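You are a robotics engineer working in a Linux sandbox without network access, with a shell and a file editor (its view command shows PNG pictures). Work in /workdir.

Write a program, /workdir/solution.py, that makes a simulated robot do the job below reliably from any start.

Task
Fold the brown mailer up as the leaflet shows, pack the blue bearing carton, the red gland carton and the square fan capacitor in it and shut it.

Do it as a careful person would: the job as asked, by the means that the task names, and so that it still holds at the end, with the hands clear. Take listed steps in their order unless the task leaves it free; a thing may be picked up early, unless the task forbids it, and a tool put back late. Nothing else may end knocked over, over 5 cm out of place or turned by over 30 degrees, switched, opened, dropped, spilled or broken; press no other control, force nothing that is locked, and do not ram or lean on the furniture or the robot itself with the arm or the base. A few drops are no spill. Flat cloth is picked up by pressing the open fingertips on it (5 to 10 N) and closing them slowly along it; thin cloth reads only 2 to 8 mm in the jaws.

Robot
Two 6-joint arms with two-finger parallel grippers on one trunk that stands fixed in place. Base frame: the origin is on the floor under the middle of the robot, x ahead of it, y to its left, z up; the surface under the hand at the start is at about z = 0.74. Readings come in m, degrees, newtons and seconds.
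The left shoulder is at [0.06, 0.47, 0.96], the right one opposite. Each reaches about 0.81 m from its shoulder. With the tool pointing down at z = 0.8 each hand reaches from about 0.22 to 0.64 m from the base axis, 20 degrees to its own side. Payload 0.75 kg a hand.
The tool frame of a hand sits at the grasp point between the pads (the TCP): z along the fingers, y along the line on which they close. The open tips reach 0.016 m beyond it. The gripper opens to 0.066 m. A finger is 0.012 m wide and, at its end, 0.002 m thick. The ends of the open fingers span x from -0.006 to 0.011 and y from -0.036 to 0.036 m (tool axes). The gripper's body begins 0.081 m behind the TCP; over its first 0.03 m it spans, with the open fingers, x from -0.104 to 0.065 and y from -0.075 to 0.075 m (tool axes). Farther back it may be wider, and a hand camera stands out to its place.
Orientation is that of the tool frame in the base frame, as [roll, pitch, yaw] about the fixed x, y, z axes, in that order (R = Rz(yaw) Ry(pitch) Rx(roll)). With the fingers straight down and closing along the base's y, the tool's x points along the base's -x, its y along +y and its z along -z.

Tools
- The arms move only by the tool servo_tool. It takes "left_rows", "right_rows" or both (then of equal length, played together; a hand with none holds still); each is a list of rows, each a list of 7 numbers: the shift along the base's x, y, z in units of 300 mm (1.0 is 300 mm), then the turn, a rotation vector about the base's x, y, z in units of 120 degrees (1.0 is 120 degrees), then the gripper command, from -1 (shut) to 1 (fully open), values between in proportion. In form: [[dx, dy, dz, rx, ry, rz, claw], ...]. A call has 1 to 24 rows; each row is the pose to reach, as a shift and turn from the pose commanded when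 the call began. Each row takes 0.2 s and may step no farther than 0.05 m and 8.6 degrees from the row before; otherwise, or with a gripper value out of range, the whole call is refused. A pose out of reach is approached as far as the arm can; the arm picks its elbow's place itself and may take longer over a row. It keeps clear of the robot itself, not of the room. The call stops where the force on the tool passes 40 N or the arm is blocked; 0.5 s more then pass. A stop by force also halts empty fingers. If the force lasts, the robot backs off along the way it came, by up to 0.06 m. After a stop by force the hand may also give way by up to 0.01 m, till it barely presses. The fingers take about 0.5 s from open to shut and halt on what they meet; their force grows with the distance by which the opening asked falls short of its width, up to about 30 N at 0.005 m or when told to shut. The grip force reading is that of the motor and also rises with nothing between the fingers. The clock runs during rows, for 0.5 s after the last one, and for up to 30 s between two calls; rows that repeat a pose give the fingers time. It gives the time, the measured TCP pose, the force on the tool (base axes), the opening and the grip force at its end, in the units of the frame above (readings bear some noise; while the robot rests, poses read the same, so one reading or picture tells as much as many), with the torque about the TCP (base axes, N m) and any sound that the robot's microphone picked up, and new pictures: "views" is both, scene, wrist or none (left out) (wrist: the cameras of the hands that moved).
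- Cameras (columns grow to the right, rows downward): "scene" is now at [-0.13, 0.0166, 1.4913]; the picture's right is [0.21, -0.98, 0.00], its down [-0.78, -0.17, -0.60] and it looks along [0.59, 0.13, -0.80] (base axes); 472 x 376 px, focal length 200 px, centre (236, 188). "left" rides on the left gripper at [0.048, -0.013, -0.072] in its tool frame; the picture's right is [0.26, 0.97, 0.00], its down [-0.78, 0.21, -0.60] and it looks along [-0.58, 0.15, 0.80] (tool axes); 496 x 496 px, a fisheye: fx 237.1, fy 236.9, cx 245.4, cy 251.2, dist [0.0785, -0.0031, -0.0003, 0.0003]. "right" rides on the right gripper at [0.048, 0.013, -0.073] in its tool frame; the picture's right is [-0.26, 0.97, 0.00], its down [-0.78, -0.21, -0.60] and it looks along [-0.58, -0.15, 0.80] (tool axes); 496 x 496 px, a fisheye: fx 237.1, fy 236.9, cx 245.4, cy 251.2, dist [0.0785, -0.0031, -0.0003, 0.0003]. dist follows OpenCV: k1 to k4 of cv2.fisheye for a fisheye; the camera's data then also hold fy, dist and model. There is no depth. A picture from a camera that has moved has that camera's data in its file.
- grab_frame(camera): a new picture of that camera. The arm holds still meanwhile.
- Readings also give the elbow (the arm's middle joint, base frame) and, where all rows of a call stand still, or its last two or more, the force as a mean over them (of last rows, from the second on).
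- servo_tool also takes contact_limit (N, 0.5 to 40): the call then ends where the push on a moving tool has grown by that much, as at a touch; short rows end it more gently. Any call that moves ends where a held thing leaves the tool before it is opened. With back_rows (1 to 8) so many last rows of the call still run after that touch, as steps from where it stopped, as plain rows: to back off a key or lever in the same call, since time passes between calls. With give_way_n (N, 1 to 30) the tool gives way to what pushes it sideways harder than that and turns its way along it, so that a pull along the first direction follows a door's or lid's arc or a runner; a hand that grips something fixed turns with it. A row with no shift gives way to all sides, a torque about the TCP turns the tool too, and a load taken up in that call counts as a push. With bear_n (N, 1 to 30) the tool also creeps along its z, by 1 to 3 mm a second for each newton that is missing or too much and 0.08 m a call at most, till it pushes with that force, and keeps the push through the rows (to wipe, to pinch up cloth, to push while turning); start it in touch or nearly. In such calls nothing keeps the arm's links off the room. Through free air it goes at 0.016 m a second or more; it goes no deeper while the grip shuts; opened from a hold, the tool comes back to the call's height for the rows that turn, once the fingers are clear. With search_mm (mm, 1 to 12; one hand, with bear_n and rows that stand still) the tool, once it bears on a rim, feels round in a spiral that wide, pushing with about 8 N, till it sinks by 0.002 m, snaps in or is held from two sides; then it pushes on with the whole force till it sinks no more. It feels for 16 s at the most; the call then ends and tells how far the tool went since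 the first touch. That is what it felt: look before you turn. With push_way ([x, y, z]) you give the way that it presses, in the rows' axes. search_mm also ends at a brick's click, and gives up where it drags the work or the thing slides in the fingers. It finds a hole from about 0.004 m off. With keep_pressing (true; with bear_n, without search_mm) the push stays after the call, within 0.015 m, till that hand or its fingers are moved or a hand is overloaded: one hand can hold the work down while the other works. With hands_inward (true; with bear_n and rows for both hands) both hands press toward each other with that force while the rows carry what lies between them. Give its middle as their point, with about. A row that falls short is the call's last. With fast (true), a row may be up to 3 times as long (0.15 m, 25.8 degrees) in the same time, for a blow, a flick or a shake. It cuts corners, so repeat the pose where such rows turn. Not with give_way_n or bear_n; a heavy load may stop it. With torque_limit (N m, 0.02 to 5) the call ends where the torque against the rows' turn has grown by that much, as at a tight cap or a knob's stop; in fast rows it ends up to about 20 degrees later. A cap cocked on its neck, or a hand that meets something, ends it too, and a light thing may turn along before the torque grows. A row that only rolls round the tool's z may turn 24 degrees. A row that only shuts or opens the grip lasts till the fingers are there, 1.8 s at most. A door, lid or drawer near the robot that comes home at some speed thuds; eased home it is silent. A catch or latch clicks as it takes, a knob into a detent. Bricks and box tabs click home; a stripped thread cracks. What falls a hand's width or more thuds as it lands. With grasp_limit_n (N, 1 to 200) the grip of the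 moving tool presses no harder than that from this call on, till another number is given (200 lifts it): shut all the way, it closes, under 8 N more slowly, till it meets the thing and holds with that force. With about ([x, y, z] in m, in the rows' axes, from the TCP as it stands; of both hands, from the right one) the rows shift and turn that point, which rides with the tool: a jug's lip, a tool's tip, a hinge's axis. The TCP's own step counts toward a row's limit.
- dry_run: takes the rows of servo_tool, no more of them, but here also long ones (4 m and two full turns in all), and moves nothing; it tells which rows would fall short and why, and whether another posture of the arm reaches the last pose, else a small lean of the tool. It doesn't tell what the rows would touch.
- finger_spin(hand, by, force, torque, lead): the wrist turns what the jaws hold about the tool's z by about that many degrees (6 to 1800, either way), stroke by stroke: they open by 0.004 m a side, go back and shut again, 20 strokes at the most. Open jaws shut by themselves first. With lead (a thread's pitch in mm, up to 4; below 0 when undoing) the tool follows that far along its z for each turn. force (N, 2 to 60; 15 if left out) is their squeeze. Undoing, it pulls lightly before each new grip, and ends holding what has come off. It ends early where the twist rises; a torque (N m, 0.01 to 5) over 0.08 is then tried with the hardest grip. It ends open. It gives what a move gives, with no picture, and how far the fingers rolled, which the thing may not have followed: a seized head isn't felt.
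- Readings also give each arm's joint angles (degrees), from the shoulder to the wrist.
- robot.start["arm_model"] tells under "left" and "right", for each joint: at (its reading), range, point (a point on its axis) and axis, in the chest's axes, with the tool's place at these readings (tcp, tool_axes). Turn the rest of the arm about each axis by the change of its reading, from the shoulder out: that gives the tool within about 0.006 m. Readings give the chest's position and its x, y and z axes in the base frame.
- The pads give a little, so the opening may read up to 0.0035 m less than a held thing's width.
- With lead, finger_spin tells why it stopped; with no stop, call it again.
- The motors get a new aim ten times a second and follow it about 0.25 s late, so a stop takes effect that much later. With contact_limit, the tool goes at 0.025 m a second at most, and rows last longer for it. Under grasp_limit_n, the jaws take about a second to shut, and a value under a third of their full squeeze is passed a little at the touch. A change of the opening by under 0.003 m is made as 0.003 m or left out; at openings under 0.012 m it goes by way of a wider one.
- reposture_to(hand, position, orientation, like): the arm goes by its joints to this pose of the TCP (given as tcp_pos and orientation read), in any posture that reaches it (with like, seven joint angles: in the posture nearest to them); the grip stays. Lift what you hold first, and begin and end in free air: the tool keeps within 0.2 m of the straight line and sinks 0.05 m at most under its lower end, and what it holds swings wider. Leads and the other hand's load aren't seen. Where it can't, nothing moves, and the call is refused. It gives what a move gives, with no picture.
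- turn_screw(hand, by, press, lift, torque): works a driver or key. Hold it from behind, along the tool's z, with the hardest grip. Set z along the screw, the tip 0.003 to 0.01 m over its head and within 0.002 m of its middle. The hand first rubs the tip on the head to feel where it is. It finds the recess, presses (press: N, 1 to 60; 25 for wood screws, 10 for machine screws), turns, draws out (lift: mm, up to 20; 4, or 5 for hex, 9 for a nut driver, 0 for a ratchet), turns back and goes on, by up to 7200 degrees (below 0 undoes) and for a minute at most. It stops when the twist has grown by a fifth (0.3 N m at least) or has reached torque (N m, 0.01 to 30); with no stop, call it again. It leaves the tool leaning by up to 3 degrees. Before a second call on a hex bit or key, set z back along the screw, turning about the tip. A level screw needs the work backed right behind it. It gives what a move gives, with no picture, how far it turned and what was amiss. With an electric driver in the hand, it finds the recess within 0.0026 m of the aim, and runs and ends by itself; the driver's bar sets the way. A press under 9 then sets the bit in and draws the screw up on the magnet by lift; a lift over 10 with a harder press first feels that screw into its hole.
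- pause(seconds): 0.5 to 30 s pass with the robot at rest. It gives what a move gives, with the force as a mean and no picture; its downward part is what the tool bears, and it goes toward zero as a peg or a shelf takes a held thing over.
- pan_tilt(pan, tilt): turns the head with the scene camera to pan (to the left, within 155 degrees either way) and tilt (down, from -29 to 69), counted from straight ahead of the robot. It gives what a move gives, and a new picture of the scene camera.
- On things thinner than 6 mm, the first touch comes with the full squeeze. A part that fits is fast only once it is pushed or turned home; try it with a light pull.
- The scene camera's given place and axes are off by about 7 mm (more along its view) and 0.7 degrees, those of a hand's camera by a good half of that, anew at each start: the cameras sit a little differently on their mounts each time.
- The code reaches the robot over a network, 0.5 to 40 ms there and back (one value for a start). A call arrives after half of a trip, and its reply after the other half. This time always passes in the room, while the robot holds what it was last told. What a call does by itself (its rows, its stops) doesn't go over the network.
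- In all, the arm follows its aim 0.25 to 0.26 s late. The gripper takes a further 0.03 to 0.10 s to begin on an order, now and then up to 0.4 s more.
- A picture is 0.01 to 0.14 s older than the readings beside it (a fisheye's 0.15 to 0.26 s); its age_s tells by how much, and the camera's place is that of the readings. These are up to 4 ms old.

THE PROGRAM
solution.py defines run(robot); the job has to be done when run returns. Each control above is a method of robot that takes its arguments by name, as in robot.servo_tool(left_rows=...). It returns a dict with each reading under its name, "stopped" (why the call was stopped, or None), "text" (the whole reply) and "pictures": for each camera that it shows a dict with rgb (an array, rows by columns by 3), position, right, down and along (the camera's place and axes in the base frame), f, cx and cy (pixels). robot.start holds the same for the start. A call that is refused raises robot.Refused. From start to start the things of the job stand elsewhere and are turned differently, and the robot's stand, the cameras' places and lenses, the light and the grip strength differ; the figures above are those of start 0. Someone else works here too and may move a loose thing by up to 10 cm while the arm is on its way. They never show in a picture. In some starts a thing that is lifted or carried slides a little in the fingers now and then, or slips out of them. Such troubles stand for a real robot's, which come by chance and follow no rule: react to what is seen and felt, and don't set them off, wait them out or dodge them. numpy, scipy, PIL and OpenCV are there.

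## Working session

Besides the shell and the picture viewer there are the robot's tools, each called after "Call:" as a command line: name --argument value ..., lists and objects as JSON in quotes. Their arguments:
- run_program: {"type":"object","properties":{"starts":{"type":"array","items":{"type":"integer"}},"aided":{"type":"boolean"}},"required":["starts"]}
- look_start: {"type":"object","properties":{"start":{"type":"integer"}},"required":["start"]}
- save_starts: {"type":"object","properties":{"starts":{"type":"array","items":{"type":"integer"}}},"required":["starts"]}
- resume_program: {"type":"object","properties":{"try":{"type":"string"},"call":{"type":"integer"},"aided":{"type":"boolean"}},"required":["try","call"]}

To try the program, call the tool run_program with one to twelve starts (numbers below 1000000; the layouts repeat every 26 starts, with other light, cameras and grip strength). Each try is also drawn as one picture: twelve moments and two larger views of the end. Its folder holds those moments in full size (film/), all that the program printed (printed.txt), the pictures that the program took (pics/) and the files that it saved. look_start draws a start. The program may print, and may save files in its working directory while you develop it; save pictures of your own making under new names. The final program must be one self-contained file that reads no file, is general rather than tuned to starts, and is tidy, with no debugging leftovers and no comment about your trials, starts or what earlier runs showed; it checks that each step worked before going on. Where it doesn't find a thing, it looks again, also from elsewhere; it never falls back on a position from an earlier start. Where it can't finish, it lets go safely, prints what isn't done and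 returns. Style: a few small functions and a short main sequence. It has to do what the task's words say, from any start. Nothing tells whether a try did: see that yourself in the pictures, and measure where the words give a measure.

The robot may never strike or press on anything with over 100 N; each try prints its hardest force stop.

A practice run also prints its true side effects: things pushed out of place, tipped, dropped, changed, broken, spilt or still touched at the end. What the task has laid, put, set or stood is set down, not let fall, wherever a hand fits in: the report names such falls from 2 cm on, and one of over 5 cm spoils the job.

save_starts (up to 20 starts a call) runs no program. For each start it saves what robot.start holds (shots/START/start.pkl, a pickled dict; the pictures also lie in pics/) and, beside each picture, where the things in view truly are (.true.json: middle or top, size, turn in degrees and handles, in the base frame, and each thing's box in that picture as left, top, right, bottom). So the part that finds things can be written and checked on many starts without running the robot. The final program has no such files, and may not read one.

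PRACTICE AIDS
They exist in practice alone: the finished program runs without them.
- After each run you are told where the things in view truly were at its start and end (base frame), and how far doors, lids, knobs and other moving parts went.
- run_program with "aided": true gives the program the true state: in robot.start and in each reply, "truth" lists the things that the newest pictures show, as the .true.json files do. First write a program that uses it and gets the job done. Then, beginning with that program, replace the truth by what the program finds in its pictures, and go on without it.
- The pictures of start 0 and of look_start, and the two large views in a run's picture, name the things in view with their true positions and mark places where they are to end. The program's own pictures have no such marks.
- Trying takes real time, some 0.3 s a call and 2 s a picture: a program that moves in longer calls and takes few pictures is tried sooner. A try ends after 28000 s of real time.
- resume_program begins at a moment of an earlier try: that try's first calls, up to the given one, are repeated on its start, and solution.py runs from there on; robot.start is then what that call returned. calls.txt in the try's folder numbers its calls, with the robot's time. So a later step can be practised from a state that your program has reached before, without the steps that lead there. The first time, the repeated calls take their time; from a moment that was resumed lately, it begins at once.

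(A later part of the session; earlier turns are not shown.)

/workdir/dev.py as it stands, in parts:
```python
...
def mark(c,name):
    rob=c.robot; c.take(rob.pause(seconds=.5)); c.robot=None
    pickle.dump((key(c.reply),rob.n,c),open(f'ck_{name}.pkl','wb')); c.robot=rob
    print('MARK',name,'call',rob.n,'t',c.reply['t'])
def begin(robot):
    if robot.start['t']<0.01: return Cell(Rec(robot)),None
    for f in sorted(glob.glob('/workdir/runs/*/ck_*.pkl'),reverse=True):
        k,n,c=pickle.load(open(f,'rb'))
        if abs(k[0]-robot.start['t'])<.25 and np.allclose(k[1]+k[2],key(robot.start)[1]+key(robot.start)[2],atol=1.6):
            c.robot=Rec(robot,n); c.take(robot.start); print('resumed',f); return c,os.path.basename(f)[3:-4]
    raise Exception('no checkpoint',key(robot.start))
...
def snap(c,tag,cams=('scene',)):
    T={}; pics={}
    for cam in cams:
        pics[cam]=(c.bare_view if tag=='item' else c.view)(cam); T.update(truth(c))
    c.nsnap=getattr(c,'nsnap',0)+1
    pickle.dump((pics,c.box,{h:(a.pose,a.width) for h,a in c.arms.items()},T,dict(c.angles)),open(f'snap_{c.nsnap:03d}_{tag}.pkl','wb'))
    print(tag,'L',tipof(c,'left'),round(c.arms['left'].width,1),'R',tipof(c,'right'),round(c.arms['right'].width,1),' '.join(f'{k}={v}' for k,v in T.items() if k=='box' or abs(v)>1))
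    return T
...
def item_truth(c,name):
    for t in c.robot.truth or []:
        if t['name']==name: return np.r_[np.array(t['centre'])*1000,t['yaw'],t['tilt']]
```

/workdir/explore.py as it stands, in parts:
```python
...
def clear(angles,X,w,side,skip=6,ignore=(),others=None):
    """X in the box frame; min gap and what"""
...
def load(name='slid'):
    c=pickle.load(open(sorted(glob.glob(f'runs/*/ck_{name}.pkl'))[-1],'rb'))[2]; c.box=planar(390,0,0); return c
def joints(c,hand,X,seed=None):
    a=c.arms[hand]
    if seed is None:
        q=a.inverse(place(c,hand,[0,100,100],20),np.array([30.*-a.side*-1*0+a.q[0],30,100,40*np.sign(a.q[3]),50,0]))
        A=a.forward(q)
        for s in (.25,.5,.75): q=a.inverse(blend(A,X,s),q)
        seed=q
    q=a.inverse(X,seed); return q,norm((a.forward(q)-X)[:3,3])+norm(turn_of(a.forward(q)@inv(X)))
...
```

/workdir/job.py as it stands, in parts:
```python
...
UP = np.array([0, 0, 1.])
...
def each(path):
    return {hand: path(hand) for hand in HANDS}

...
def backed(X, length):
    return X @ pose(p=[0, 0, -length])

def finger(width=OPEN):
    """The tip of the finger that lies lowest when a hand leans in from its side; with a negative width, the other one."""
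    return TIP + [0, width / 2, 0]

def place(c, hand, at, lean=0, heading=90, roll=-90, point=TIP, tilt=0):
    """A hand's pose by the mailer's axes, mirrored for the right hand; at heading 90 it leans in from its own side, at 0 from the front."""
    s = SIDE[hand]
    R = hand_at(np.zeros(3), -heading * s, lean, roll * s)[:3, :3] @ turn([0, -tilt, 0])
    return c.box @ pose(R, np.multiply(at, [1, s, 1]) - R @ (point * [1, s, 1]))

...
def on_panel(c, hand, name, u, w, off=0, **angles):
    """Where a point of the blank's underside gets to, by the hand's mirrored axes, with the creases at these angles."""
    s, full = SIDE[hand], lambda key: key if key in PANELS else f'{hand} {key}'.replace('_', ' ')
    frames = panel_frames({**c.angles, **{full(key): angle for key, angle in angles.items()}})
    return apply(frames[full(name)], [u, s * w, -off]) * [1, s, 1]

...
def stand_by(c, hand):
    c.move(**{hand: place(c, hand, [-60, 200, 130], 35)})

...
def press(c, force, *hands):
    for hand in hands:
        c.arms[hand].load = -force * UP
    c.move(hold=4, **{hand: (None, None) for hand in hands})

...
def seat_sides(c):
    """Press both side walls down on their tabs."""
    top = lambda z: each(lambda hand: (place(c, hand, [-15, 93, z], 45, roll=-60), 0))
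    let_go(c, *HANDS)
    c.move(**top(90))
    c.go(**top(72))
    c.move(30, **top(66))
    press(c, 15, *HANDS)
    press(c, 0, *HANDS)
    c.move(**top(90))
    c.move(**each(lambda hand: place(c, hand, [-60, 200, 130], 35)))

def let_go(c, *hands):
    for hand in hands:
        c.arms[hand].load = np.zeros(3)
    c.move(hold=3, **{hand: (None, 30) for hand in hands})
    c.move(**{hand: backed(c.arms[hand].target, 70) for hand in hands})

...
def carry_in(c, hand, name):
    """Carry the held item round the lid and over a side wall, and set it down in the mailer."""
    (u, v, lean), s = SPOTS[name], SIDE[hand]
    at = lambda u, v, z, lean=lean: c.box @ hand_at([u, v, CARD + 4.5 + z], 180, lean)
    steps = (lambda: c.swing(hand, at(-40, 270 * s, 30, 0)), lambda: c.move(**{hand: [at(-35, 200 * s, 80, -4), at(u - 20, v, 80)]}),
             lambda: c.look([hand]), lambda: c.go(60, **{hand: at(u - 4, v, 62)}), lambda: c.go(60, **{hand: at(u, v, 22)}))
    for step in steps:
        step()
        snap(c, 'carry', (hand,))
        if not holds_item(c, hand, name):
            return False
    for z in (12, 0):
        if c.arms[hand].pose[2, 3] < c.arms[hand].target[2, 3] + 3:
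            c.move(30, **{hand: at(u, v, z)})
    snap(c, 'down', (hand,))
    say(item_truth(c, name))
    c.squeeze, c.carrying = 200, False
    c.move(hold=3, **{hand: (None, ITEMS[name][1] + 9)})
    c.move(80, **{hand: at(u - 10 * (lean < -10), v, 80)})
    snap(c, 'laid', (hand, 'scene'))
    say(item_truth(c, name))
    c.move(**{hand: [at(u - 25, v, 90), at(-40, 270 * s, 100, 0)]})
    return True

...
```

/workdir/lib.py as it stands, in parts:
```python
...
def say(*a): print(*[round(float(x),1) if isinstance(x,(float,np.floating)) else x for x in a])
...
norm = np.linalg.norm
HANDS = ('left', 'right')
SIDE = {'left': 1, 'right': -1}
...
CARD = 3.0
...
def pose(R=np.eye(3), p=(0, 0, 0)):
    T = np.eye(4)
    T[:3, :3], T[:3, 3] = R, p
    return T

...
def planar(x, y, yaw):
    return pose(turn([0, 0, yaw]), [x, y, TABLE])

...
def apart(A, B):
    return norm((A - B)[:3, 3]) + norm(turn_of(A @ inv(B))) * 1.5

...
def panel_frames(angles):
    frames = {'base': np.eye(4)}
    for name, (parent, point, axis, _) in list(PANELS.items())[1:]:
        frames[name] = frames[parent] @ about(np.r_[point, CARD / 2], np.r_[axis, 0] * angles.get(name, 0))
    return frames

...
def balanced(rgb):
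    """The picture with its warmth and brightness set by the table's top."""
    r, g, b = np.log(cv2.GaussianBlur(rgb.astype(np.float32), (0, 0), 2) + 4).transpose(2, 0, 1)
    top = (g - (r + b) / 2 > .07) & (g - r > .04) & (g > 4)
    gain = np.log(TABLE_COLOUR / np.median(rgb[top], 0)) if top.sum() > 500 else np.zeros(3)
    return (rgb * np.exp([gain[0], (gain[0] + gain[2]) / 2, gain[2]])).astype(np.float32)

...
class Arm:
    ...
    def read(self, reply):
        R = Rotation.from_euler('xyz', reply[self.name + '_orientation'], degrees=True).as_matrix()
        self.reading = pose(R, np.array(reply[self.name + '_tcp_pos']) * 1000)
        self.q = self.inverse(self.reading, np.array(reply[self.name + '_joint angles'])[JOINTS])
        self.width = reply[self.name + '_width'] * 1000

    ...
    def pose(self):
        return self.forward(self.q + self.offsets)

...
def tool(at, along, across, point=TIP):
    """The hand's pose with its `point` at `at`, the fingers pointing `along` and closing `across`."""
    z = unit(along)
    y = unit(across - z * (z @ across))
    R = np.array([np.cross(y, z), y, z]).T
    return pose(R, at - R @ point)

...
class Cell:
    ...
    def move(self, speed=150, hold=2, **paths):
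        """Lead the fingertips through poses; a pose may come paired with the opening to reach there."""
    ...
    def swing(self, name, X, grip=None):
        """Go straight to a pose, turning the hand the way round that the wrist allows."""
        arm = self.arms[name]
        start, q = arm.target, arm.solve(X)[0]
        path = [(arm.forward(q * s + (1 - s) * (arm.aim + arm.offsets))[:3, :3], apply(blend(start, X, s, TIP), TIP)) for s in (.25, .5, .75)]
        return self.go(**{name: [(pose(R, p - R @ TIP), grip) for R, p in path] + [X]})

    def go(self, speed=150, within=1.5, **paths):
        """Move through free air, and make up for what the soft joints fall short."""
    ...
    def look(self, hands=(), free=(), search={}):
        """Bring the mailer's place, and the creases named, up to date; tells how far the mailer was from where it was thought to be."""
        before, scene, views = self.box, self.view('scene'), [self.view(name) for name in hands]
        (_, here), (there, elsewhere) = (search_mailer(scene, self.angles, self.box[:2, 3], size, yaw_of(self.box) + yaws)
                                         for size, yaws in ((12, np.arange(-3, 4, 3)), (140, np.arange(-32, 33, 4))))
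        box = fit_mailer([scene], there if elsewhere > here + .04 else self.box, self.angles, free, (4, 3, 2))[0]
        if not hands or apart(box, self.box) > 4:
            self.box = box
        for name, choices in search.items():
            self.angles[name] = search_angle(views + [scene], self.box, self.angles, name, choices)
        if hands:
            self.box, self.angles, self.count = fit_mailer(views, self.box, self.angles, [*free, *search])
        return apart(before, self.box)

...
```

```bash
cd /workdir && grep -v "^carry\|^laid\|^down L" runs/036_start25/printed.txt | cut -c1-210; python3 show.py 036 "[]" 4 330 "" ; ls runs/036_start25/snap* | awk -F_ '{printf $3"_"$4" "}'
```

```text
resumed /workdir/runs/034_start25/ck_sides.pkl
look l r n 419 moved 3.5 [360.2  -3.4  -0.1] err [ 3.2  1.6 -0.1] Linner=90/99.4 Rinner=90/85.0 Ltop=90/79.8 Rtop=90/94.4
tray L [-60.3 204.1 132.9] 0.0 R [ -60.6 -198.5  133.7] 0.0 box=([0.357, -0.005, 0.741], 0.0, 0) Rtop=94.4 Ltop=79.8 Lwing=1.1 Router=89.6 Louter=89.6 Rinner=85.0 Linner=99.4 RbackE=89.5 front=89.3 LbackE=89.5
MARK tray call 531 t 623.1
spot square fan capacitor [  29.7  508.  -168. ] [ 15.5 240.  648. ] [  17.9  632.  -300. ] [ 488. -165.  748. -101.    0.]
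spot blue bearing carton [ 57.4 400.  448. ] [ 54.7 400.  444. ] [  17.4  640.  -296. ] [398. 440. 748. 112.   0.]
spot red gland carton [ 43.3 580.  372. ] [ 62.9 572.  368. ] [  17.7  636.  -300. ] [571. 367. 749. 108.   0.]
close square fan capacitor 74.9 [ 485. -161.] 77.5 [ 488. -165.  748. -101.    0.]
close square fan capacitor 67.6 [ 485. -164.] 80.0 [ 488. -165.  748. -101.    0.]
pick square fan capacitor 64.2 [ 487. -163.] 85.0 [ 488. -165.  748. -101.    0.]
down [ 0.1 -0.3  4.4]
grip 47.9
close square fan capacitor 63.7 [ 403.8 -440.4] 72.5 [ 403. -441.  748. -106.    0.]
close square fan capacitor 64.7 [ 398.8 -440.4] 72.5 [ 403. -441.  748. -106.    0.]
pick square fan capacitor 67.6 [ 400.8 -439.4] 70.0 [ 403. -441.  748. -106.    0.]
down [-0.6 -0.5  5.3]
grip 46.9
look r n 71 moved 2.7 [360.3  -1.7   0.6] err [3.3 3.3 0.6] Linner=90/99.4 Rinner=90/85.0 Ltop=90/79.8 Rtop=90/94.4
[383.  -4. 752.  94.   0.]
[385.  -2. 751.  94.   0.]
MARK square call 611 t 729.0
close blue bearing carton 92.1 [401. 441.] 22.5 [398. 440. 748. 112.   0.]
pick blue bearing carton 90.7 [401. 441.] 22.5 [398. 440. 748. 112.   0.]
down [-3.  -1.   4.9]
grip 45.5
look l n 77 moved 6.5 [364.6  -4.8  -0.1] err [ 7.6  0.2 -0.1] Linner=90/99.4 Rinner=90/85.0 Ltop=90/79.8 Rtop=90/94.4
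[342. -38. 751. -90.   0.]
[342. -38. 751. -90.   0.]
MARK blue call 653 t 789.4
close red gland carton 74.8 [573. 368.] 17.5 [571. 367. 749. 108.   0.]
pick red gland carton 78.3 [574. 368.] 17.5 [571. 367. 749. 108.   0.]
down [ 1.7 -1.6  5.4]
grip 41.3
look l n 32 moved 2.9 [365.3  -2.2  -0.3] err [ 8.3  2.8 -0.3] Linner=90/99.4 Rinner=90/85.0 Ltop=90/79.8 Rtop=90/94.4
[ 342.   30.  752. -180.    1.]
[ 342.   30.  752. -180.    0.]
MARK red call 703 t 862.7
050_tray.pkl 051_carry.pkl 052_carry.pkl 053_carry.pkl 054_carry.pkl 055_carry.pkl 056_down.pkl 057_laid.pkl 058_carry.pkl 059_carry.pkl 060_carry.pkl 061_carry.pkl 062_carry.pkl 063_down.pkl 064_laid.pkl 065_carry.pkl 066_carry.pkl 067_carry.pkl 068_carry.pkl 069_carry.pkl 070_down.pkl 071_laid.pkl 
```

```bash
cd /workdir && python3 show.py 036 "[50,52,56,59,66,70,71]" 4 350 ""
```

```text
(no output)
```

View /workdir/v/a.png

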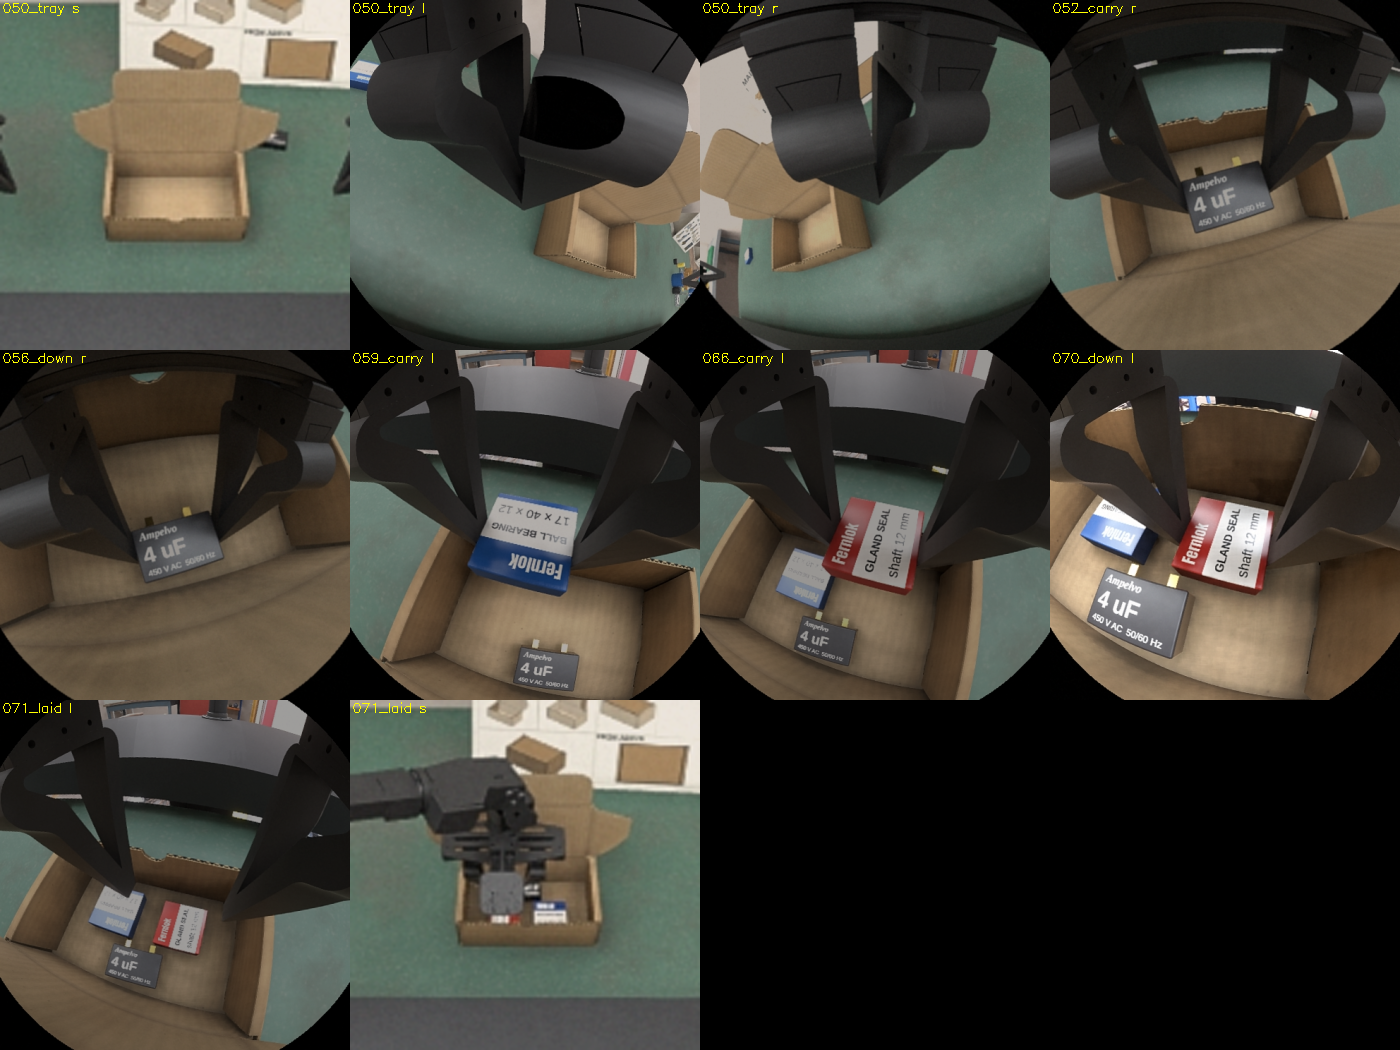

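```bash
cd /workdir
python3 - <<'E'
s=open('lib.py').read()
s=s.replace("        if not hands or apart(box, self.box) > 4:","        if apart(box, self.box) > 5:")
open('lib.py','w').write(s)
s=open('job.py').read()
s=s.replace("place(c, hand, [-15, 93, z], 45, roll=-60)","place(c, hand, [-15, 85, z], 45, roll=-60)").replace("c.move(30, **top(66))\n    press(c, 15,","c.move(30, **top(65))\n    press(c, 12,")
s=s.replace("""    steps = (lambda: c.swing(hand, at(-40, 270 * s, 30, 0)), lambda: c.move(**{hand: [at(-35, 200 * s, 80, -4), at(u - 20, v, 80)]}),
             lambda: c.look([hand]), lambda""","""    steps = (lambda: c.swing(hand, at(-40, 270 * s, 30, 0)), c.look, lambda: c.move(**{hand: [at(-35, 200 * s, 80, -4), at(u - 20, v, 80)]}),
             lambda""").replace("        snap(c, 'carry', (hand,))\n","").replace("    snap(c, 'down', (hand,))\n    say(item_truth(c, name))\n","")
s+='''
# ---------------------------------------------------------------- shutting the lid

def tuck_grip(c, hand, bend):
    """The pose that holds the tuck flap by its end, from the side, when it is bent by `bend`."""
    s = SIDE[hand]
    return c.box @ panel_frames({**c.angles, 'tuck': bend})['tuck'] @ tool([260, s * 62, CARD / 2], [0, -s, 0], [0, 0, s])

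def hold_tuck(c, hand, bend):
    X = tuck_grip(c, hand, c.angles.get('tuck', 0))
    c.swing(hand, backed(X, 100), 36)
    c.look([hand], ['lid', 'tuck'])
    X = tuck_grip(c, hand, c.angles['tuck'])
    c.go(100, **{hand: [backed(X, 45), X]})
    c.move(hold=4, **{hand: (None, 0)})
    c.arms[hand].load = -5 * UP
    c.move(**{hand: tuck_grip(c, hand, bend)})

def bend_tuck(c, hand):
    c.move(**{hand: [tuck_grip(c, hand, bend) for bend in np.arange(15, 136, 15)]})
    snap(c, 'tuck', ('scene', hand))
    c.move(**{hand: [tuck_grip(c, hand, bend) for bend in (115, 95, 75, 60)]})
    c.angles['tuck'] = 60

def on_wing(c, hand, bend, lid=None, along=80, out=24, off=1):
    """A shut hand's tips on the outside of the lid's wing."""
    return place(c, hand, on_panel(c, hand, 'wing', 119.5 + along, 87 + out, off, wing=bend, lid=c.angles['lid'] if lid is None else lid), 60), 0

def sweep_wing(c, hand):
    c.swing(hand, *on_wing(c, hand, -20, along=70, out=110))
    c.go(**{hand: on_wing(c, hand, -30, along=65, out=40, off=4)})
    c.move(100, **{hand: [on_wing(c, hand, bend, along=65, out=40, off=3) for bend in np.linspace(-10, 105, 8)]})
    snap(c, 'wing', ('scene', hand))
    c.move(**{hand: [on_wing(c, hand, bend, along=65, out=out) for bend, out in ((75, 40), (45, 40), (20, 70), (15, 110))]})
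    c.angles[hand + ' wing'] = 54

def crease_lid(c):
    """Bend the wings and the tuck flap forward, each while the other hand steadies the lid."""
    hold_tuck(c, 'right', 0)
    sweep_wing(c, 'left')
    bend_tuck(c, 'right')
    hold_tuck(c, 'left', 50)
    let_go(c, 'right')
    sweep_wing(c, 'right')
    let_go(c, 'left')

def lead_wings_in(c):
    """Press both wings in from the sides and draw the lid forward by them till they are between the walls."""
    c.move(**each(lambda hand: on_wing(c, hand, 20, out=110)))
    c.look(HANDS, ['lid', 'tuck', 'left wing', 'right wing'])
    c.go(**each(lambda hand: on_wing(c, hand, c.angles[hand + ' wing'], along=82, off=8)))
    c.move(50, **each(lambda hand: [on_wing(c, hand, bend, along=82) for bend in (62, 80, 100)]))
    snap(c, 'in', ('scene', 'left'))
    for lid in np.linspace(c.angles['lid'], 54, 7)[1:]:
        c.move(50, **each(lambda hand: on_wing(c, hand, 100, lid, 82 - lid / 6)))
        snap(c, f'lid{lid:.0f}', ('scene',))
    c.angles.update({'lid': 54, 'left wing': 90, 'right wing': 90})
    c.move(40, **each(lambda hand: backed(c.arms[hand].target, 15)))
    c.move(**each(lambda hand: place(c, hand, [-60, 200, 130], 35)))

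def corner_grip(c, hand, lid, bend, gap=0):
    """One fingertip on the lid and the other on the tuck flap, either side of their crease."""
    back, front = (on_panel(c, hand, name, 229.5 + r, 25, gap, lid=lid, tuck=bend) for name, r in (('lid', -26), ('tuck', 26)))
    width, lean = norm(back - front), np.degrees(np.arctan2(back[2] - front[2], back[0] - front[0]))
    return place(c, hand, (back + front) / 2, lean, 0, 90), width

def tuck_in(c, hand):
    lid, bend = c.angles['lid'], c.angles['tuck']
    X, width = corner_grip(c, hand, lid, bend)
    c.swing(hand, backed(X, 60), width + 8)
    c.go(**{hand: backed(X, 10)})
    c.move(30, **{hand: (backed(X, -3), width + 4)})
    snap(c, 'corner', ('scene', hand))
    for s in (.33, .67, 1):
        c.move(40, **{hand: corner_grip(c, hand, lid + s * (56 - lid), bend + s * (116 - bend))})
        snap(c, 'pinch', ('scene',))
    for lid, bend in ((62, 116), (68, 112), (73, 108)):
        c.move(40, **{hand: corner_grip(c, hand, lid, bend)})
        snap(c, f'lid{lid}', ('scene',))
    on_lid = lambda lid, lean, width: (place(c, hand, on_panel(c, hand, 'lid', 203, 25, lid=lid), lean, 0, 90, finger(-width)), width)
    c.move(40, **{hand: [on_lid(76, 25, 45), on_lid(82, 15, 62), on_lid(93, 5, 62)]})
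    press(c, 10, hand)
    snap(c, 'pressed', ('scene', hand))
    press(c, 0, hand)
    c.move(**{hand: backed(c.arms[hand].target, 70)})
    c.angles.update({'lid': 88, 'tuck': 90})
'''
open('job.py','w').write(s)
E
cat > solution.py <<'E'
import sys; sys.path.insert(0,'/workdir')
from job import *
def run(robot):
    c,at=begin(robot)
    c.angles['lid']=0
    crease_lid(c)
    mark(c,'creased')
    lead_wings_in(c)
    c.look(HANDS,['lid','tuck'],{'lid':np.arange(10,66,5)})
    snap(c,'wings',('scene','left','right'))
    mark(c,'winged')
    tuck_in(c,'right')
    stand_by(c,'right')
    snap(c,'end',('scene','left','right'))
E
python3 fake.py red -v 2>&1 | grep -v Warn
```

```text
Traceback (most recent call last):
  File "/workdir/fake.py", line 98, in <module>
    import solution; solution.run(c.robot)
                     ~~~~~~~~~~~~^^^^^^^^^
  File "/workdir/solution.py", line 6, in run
    crease_lid(c)
    ~~~~~~~~~~^^^
  File "/workdir/job.py", line 498, in crease_lid
    hold_tuck(c, 'right', 0)
    ~~~~~~~~~^^^^^^^^^^^^^^^
  File "/workdir/job.py", line 472, in hold_tuck
    X = tuck_grip(c, hand, c.angles['tuck'])
                           ~~~~~~~~^^^^^^^^
KeyError: 'tuck'
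```

```bash
cd /workdir && sed -i "s/    c.angles\['lid'\]=0/    c.angles.update({'lid':0,'tuck':0})/" solution.py && sed -i "s/c.angles.get('tuck', 0)/c.angles['tuck']/" job.py && python3 fake.py red -v 2>&1 | grep -v Warn
```

```text
  hold_tuck:474 {'r finger/tuck': 7}
  hold_tuck:476 {'r finger/tuck': 7}
  sweep_wing:491 {'l finger/left wing': 6}
  bend_tuck:479 {'r finger/tuck': 7, 'r finger/right wing': 0, 'r finger/lid': 3}
  bend_tuck:481 {'r finger/lid': 3, 'r finger/right wing': 0}
  hold_tuck:473 {'l finger/left wing': 0}
  hold_tuck:474 {'l finger/left wing': 0, 'l finger/tuck': 7}
  hold_tuck:476 {'l finger/tuck': 7, 'l finger/left wing': 4}
  sweep_wing:491 {'r finger/right wing': 6}
  let_go:418 {'l finger/tuck': 8, 'l finger/left wing': 0}
  let_go:419 {'l finger/left wing': 7}
MARK creased 33
  lead_wings_in:511 {'l finger/left wing': 2, 'r finger/right wing': 2}
  lead_wings_in:514 {'l finger/left wing': 0, 'r finger/right wing': 0}
  lead_wings_in:514 {'l finger/left wing': 0, 'r finger/right wing': 0}
  lead_wings_in:514 {'l finger/left wing': 0, 'r finger/right wing': 0}
  lead_wings_in:514 {'l finger/left wing': 0, 'r finger/right wing': 0}
  lead_wings_in:514 {'l finger/left wing': 2, 'r finger/right wing': 2}
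  lead_wings_in:514 {'l finger/left wing': 4, 'r finger/right wing': 4}
MARK winged 40
  tuck_in:537 {'r finger/tuck': 3}
  tuck_in:537 {'r finger/tuck': 0, 'r finger/lid': 3}
  tuck_in:537 {'r finger/lid': 0, 'r finger/tuck': 0}
  tuck_in:540 {'r finger/lid': 1, 'r finger/tuck': 0}
  press:58 {'r finger/lid': 1, 'r finger/tuck': 0}
  press:58 {'r finger/lid': 1, 'r finger/tuck': 0}
  tuck_in:544 {'r finger/lid': 0, 'r finger/tuck': 0}
```

```bash
cd /workdir && cat > t15.py <<'E'
from explore import *
c=load('red'); c.box=planar(360,0,0); c.angles.update({'lid':0,'tuck':0})
B=inv(c.box)
for th in (40,45,50,60):
  for w in (3,24):
    print(th,w,[clear({**c.angles,'tuck':th,'left wing':wg},B@tuck_grip(c,'left',th)@pose(p=[dx,0,0]),w,1,ignore=['tuck']) for wg in (45,56) for dx in (0,4)])
for th in (100,110,120,130): print(th,clear({**c.angles,'tuck':th},B@tuck_grip(c,'left',th),3,1,ignore=['tuck']),joints(c,'left',tuck_grip(c,'left',th)))
for b in (-30,0,30,60,105): print('wing',b,clear({**c.angles,'left wing':b},B@on_wing(c,'left',b,along=65,out=40,off=3)[0],0,1,ignore=['left wing']),joints(c,'left',on_wing(c,'left',b,along=65,out=40,off=3)[0]))
c.angles['tuck']=68
for L in (0,30,54): print('lead',L,clear({**c.angles,'lid':L,'left wing':100},B@on_wing(c,'left',100,L,82-L/6)[0],0,1,ignore=['left wing']),joints(c,'left',on_wing(c,'left',100,L,82-L/6)[0]))
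c.angles.update({'left wing':90,'right wing':90})
for L,b in ((30,68),(54,68),(56,116),(73,108)):
    X,w=corner_grip(c,'right',L,b); print('corner',L,b,w,clear({**c.angles,'lid':L,'tuck':b},B@X,w,-1,ignore=['lid','tuck']),joints(c,'right',X),(B@X)[:3,:3].T)
E
python3 t15.py
```

```text
40 3 [(8, 'finger/left wing'), (10, 'finger/left wing'), (9, 'finger/left wing'), (12, 'finger/left wing')]
40 24 [(2, 'finger/left wing'), (5, 'finger/left wing'), (4, 'finger/left wing'), (7, 'finger/left wing')]
45 3 [(5, 'finger/left wing'), (8, 'finger/left wing'), (7, 'finger/left wing'), (10, 'finger/left wing')]
45 24 [(0, 'finger/left wing'), (2, 'finger/left wing'), (1, 'finger/left wing'), (4, 'finger/left wing')]
50 3 [(4, 'finger/left wing'), (6, 'finger/left wing'), (5, 'finger/left wing'), (8, 'finger/left wing')]
50 24 [(0, 'finger/left wing'), (0, 'finger/left wing'), (0, 'finger/left wing'), (1, 'finger/left wing')]
60 3 [(1, 'finger/left wing'), (3, 'finger/left wing'), (1, 'finger/left wing'), (4, 'finger/left wing')]
60 24 [(0, 'finger/left wing'), (0, 'finger/left wing'), (0, 'finger/left wing'), (0, 'finger/left wing')]
100 (0, 'finger/left wing') (array([ 30. ,  36.6, 111.8, 116.1,  74.8, -71. ]), np.float64(0.0008453776950825653))
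110 (0, 'finger/left wing') (array([ 29.9,  37.4, 111.4, 116.2,  75. , -81.4]), np.float64(0.0013516011787253373))
120 (0, 'finger/left wing') (array([ 29.8,  38.3, 110.8, 116.1,  75.2, -91.6]), np.float64(0.0024036810611471294))
130 (0, 'finger/left wing') (array([  29.6,   39.2,  110.1,  116. ,   75.4, -101.7]), np.float64(0.00406937354083609))
wing -30 (39, 'finger/lid') (array([ 23. ,  30.8, 103.7,  81.4,  53.8, -35.5]), np.float64(0.00024195145749549295))
wing 0 (44, 'finger/lid') (array([ 23. ,  28.1, 109. ,  83.3,  53.4, -38.6]), np.float64(0.00031291796385843774))
wing 30 (42, 'finger/lid') (array([ 24.7,  25.8, 113.3,  86. ,  52.1, -41.1]), np.float64(0.0003157440259023727))
wing 60 (36, 'finger/lid') (array([ 27.6,  24.6, 115.5,  89. ,  50.2, -42.2]), np.float64(0.0001945748153509833))
wing 105 (26, 'finger/lid') (array([ 32.1,  25.7, 113.4,  91.5,  47.3, -40.9]), np.float64(0.00014730200613148834))
lead 0 (14, 'finger/lid') (array([ 30.3,  24.8, 110.3,  86.7,  48.5, -35.6]), np.float64(0.00026563437505642114))
lead 30 (9, 'finger/lid') (array([ 33.2,  24.9, 118. ,  96. ,  46.8, -46.2]), np.float64(0.0008416540633604115))
lead 54 (8, 'finger/lid') (array([ 34.4,  28.6, 120.7, 103. ,  47.2, -55. ]), np.float64(0.0030622308607907173))
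corner 30 68 44.78753248327443 (54, 'finger/right wing') (array([ 48.5,  70. ,   2. ,  23.6, 122.6, -31.5]), np.float64(19.087189349100388)) [[-0.  -1.   0. ]
 [-0.9  0.   0.5]
 [-0.5  0.  -0.9]]
corner 54 68 44.787532483274404 (54, 'finger/right wing') (array([ 58. ,  40.2,  64.9,   2.6,  76.6, -32.7]), np.float64(5.210533900484065e-05)) [[-0.  -1.   0. ]
 [-1.   0.   0.1]
 [-0.1  0.  -1. ]]
corner 56 116 30.099946028595962 (44, 'finger/front') (array([ 66.9,  33.9,  81.6, -25.2,  57.7, -10.8]), np.float64(6.584887124391306e-05)) [[-0.  -1.  -0. ]
 [-0.9  0.  -0.4]
 [ 0.4  0.  -0.9]]
corner 73 108 32.99188410233344 (12, 'finger/front') (array([ 72.9,  35.7,  89.3, -44.9,  52.7,  10.3]), np.float64(6.670823103753888e-05)) [[-0.  -1.  -0. ]
 [-0.8  0.  -0.6]
 [ 0.6  0.  -0.8]]
```

```bash
cd /workdir && python3 - <<'E'
s=open('job.py').read()
s=s.replace("tool([260, s * 62","tool([263, s * 62").replace("c.swing(hand, backed(X, 100), 36)","c.swing(hand, backed(X, 100), 26)").replace("(115, 95, 75, 60)]})\n    c.angles['tuck'] = 60","(115, 95, 75, 55, 40)]})\n    c.angles['tuck'] = 42").replace("hold_tuck(c, 'left', 50)","hold_tuck(c, 'left', 42)")
s=s.replace("""    let_go(c, 'left')

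def lead""","""    c.move(left=tuck_grip(c, 'left', 50))
    let_go(c, 'left')
    c.angles['tuck'] = 64

def lead""").replace("c.move(hold=3, **{hand: (None, 30) for hand in hands})","c.move(hold=3, **{hand: (None, 26) for hand in hands})")
open('job.py','w').write(s)
s=open('solution.py').read()
s=s.replace("    tuck_in(c,'right')","    if c.angles['lid']<42: return\n    tuck_in(c,'right')")
open('solution.py','w').write(s)
E
python3 fake.py red 2>&1 | grep -v Warn
```

```text
MARK creased 35
MARK winged 42
```

Call:
resume_program --try "036_start25" --call 703 --aided true

```text
start 25: the program ran to its end; ended at 959 s after 78 calls; force stops 0; side effects: none; picture: runs/037_start25/film.png
truly, at the start (base frame, m): brown mailer middle [0.243, 0.058, 0.741], turned -94.0 degrees; blue bearing carton middle [0.4, 0.296, 0.748], turned 110.0 degrees; brown mailer inside top [0.247, 0.058, 0.743], turned -94.0 degrees; red gland carton middle [0.571, 0.367, 0.749], turned 108.0 degrees; square fan capacitor middle [0.488, -0.165, 0.748], turned -101.0 degrees; brown mailer right back ear middle [0.321, -0.068, 0.741], turned to 0.0 degrees (shut 90.0, open 0.0); brown mailer right outer wall middle [0.234, -0.072, 0.741], turned to -0.0 degrees (shut 90.0, open 0.0); brown mailer right wall top middle [0.231, -0.107, 0.741], turned to 0.0 degrees (shut 90.0, open 0.0); brown mailer back wall middle [0.331, 0.052, 0.741], turned to -0.0 degrees (shut 90.0, open 0.0); brown mailer right inner wall middle [0.229, -0.141, 0.741], turned to 0.0 degrees (shut 90.0, open 0.0); brown mailer right lid wing middle [0.409, -0.064, 0.741], turned to 0.0 degrees (shut 90.0, open 0.0); brown mailer right front ear middle [0.148, -0.056, 0.741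], turned to -0.0 degrees (shut 90.0, open 0.0); brown mailer left inner wall middle [0.256, 0.257, 0.741], turned to 0.0 degrees (shut 90.0, open 0.0); brown mailer lid middle [0.417, 0.046, 0.741], turned to -0.0 degrees (shut 90.0, open 0.0); brown mailer front wall middle [0.155, 0.064, 0.741], turned to -0.0 degrees (shut 90.0, open 0.0); brown mailer left wall top middle [0.254, 0.222, 0.741], turned to 0.0 degrees (shut 90.0, open 0.0)
truly, at the end (base frame, m): brown mailer middle [0.341, 0.006, 0.741], turned -94.0 degrees; blue bearing carton middle [0.325, -0.027, 0.751], turned -94.0 degrees; brown mailer inside top [0.345, 0.005, 0.743], turned -94.0 degrees; red gland carton middle [0.33, 0.042, 0.752], turned 175.0 degrees; square fan capacitor middle [0.37, 0.007, 0.751], turned 90.0 degrees; brown mailer left wall top middle [0.349, 0.101, 0.805], turned to 79.9 degrees (shut 90.0, open 0.0); brown mailer left lid wing middle [0.408, 0.111, 0.86], turned to -1.5 degrees (shut 90.0, open 0.0); brown mailer right wall top middle [0.334, -0.089, 0.804], turned to 94.3 degrees (shut 90.0, open 0.0); brown mailer right lid wing middle [0.391, -0.109, 0.86], turned to 0.4 degrees (shut 90.0, open 0.0); brown mailer left outer wall middle [0.349, 0.104, 0.773], turned to 89.6 degrees (shut 90.0, open 0.0); brown mailer left inner wall middle [0.348, 0.097, 0.775], turned to 99.4 degrees (shut 90.0, open 0.0); brown mailer right outer wall middle [0.334, -0.093, 0.773], turned to 89.6 degrees (shut 90.0, open 0.0); brown mailer right inner wall middle [0.335, -0.085, 0.773], turned to 85.0 degrees (shut 90.0, open 0.0); brown mailer tuck flap middle [0.378, 0.003, 0.93], turned to 56.2 degrees (shut 90.0, open 0.0); brown mailer front wall middle [0.285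, 0.01, 0.773], turned to 89.5 degrees (shut 90.0, open 0.0); brown mailer lid middle [0.399, 0.001, 0.859], turned to -1.3 degrees (shut 90.0, open 0.0)
truly, parts that move: brown mailer right back ear turns from 90 (shut) to 0 (open) degrees: 0 at the start, 0 to 90 on the way, 89.5 at the end; brown mailer right outer wall turns from 90 (shut) to 0 (open) degrees: -0 at the start, -0 to 90.4 on the way, 89.6 at the end; brown mailer right wall top turns from 90 (shut) to 0 (open) degrees: 0 at the start, 0 to 94.4 on the way, 94.3 at the end; brown mailer back wall turns from 90 (shut) to 0 (open) degrees: -0 at the start, -0 to 90 on the way, 90 at the end; brown mailer right inner wall turns from 90 (shut) to 0 (open) degrees: 0 at the start, 0 to 100.1 on the way, 85 at the end; brown mailer right lid wing turns from 90 (shut) to 0 (open) degrees: 0 at the start, -28.7 to 8.9 on the way, 0.4 at the end; brown mailer right front ear turns from 90 (shut) to 0 (open) degrees: -0 at the start, -0 to 90 on the way, 89.5 at the end; brown mailer left inner wall turns from 90 (shut) to 0 (open) degrees: 0 at the start, 0 to 100.6 on the way, 99.4 at the end
k=135.5 lid=3.4 Rtop=94.3 Lwing=1.2 RbackE=89.5 Rinner=85.0 Router=89.6 RfrontE=89.5 back=89.5 Ltop=79.8
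look l n 187 moved 11.0 [354.6  -4.5   2.6] err [ 3.6  1.5 -0.4] Rinner=90/85.0 Ltop=90/79.9 Rtop=90/94.3 tuck=41/43.9 Lwing=54/1.2
wing L [ 32.1  62.7 198.6] 3.0 R [ 25.8 -85.1 129.9] 0.0 box=([0.329, 0.004, 0.741], -10.0, 0) Rwing=8.9 tuck=46.1 Lwing=1.2 lid=-3.2 Rtop=94.3 Router=89.6 Rinner=85.0 Ltop=79.9 back=90.0 RfrontE=89.5 LbackE=89.5
MARK creased call 749 t 935.1
look l r n 358 moved 27.7 [339.2  -1.   -5.4] err [ 3.2  1.  -0.4] Linner=90/99.4 Rinner=90/85.0 Ltop=90/79.9 Rtop=90/94.3 Lwing=57/1.2 Rwing=38/2.1
in L [ 33.7  84.4 147.2] 0.0 R [ 33.5 -86.2 145.8] 0.0 box=([0.341, 0.006, 0.741], -4.0, 0) Lwing=-1.5 Rtop=94.3 tuck=56.2 Ltop=79.9 lid=-1.3 RbackE=89.5 LbackE=89.5 Router=89.6 Linner=99.4 Rinner=85.0
lid10 L [ 21.7  85.2 141. ] 0.0 R [ 22.4 -85.2 139.8] 0.0 box=([0.341, 0.006, 0.741], -4.0, 0) Lwing=-1.5 Rtop=94.3 Ltop=79.9 tuck=56.2 lid=-1.3 Router=89.6 Linner=99.4 RbackE=89.5 Rinner=85.0 LbackE=89.5
lid19 L [ 10.5  84.8 134.2] 0.0 R [ 10.9 -84.5 131.6] 0.0 box=([0.341, 0.006, 0.741], -4.0, 0) Lwing=-1.5 Rtop=94.3 Ltop=79.9 lid=-1.3 tuck=56.2 Router=89.6 Rinner=85.0 Linner=99.4 Louter=89.6 RbackE=89.5
lid27 L [  1.7  85.8 122.1] 0.0 R [  2.2 -84.3 123.9] 0.0 box=([0.341, 0.006, 0.741], -4.0, 0) Lwing=-1.5 Ltop=79.9 Rtop=94.3 Linner=99.4 Louter=89.6 Router=89.6 Rinner=85.0 LbackE=89.5 LfrontE=89.5 RfrontE=89.5
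lid36 L [ -6.1  84.7 111.2] 0.0 R [ -4.4 -85.3 111.6] 0.0 box=([0.341, 0.006, 0.741], -4.0, 0) Ltop=79.9 Rtop=94.3 Lwing=-1.5 Linner=99.4 Louter=89.6 Router=89.6 Rinner=85.0 LfrontE=89.5 RfrontE=89.5 LbackE=89.5
lid45 L [-11.2  85.5 100.7] 0.0 R [-11.  -84.8 101.5] 0.0 box=([0.341, 0.006, 0.741], -4.0, 0) Ltop=79.9 Rtop=94.3 Lwing=-1.5 Linner=99.4 Louter=89.6 Router=89.6 Rinner=85.0 LfrontE=89.5 RfrontE=89.5 LbackE=89.5
lid54 L [-14.6  85.9  88.5] 0.0 R [-14.6 -85.3  89.3] 0.0 box=([0.341, 0.006, 0.741], -4.0, 0) Ltop=79.9 Rtop=94.3 Linner=99.4 Louter=89.6 Router=89.6 LfrontE=89.5 RfrontE=89.5 Rinner=85.0 LbackE=89.5 Lwing=-1.5
look l r n 314 moved 12.0 [345.    8.3  -4.7] err [ 4.   2.3 -0.7] Linner=90/99.4 Rinner=90/85.0 Ltop=90/79.9 Rtop=90/94.3 lid=17/-1.3 tuck=46/56.2 Lwing=90/-1.5 Rwing=90/0.4
wings L [-62.8 193.6 136.1] 0.0 R [ -68.2 -208.1  133.9] 0.0 box=([0.341, 0.006, 0.741], -4.0, 0) Ltop=79.9 Lwing=-1.5 Rtop=94.3 Louter=89.6 Linner=99.4 Router=89.6 Rinner=85.0 tuck=56.2 front=89.5 lid=-1.3
MARK winged call 781 t 958.7
```

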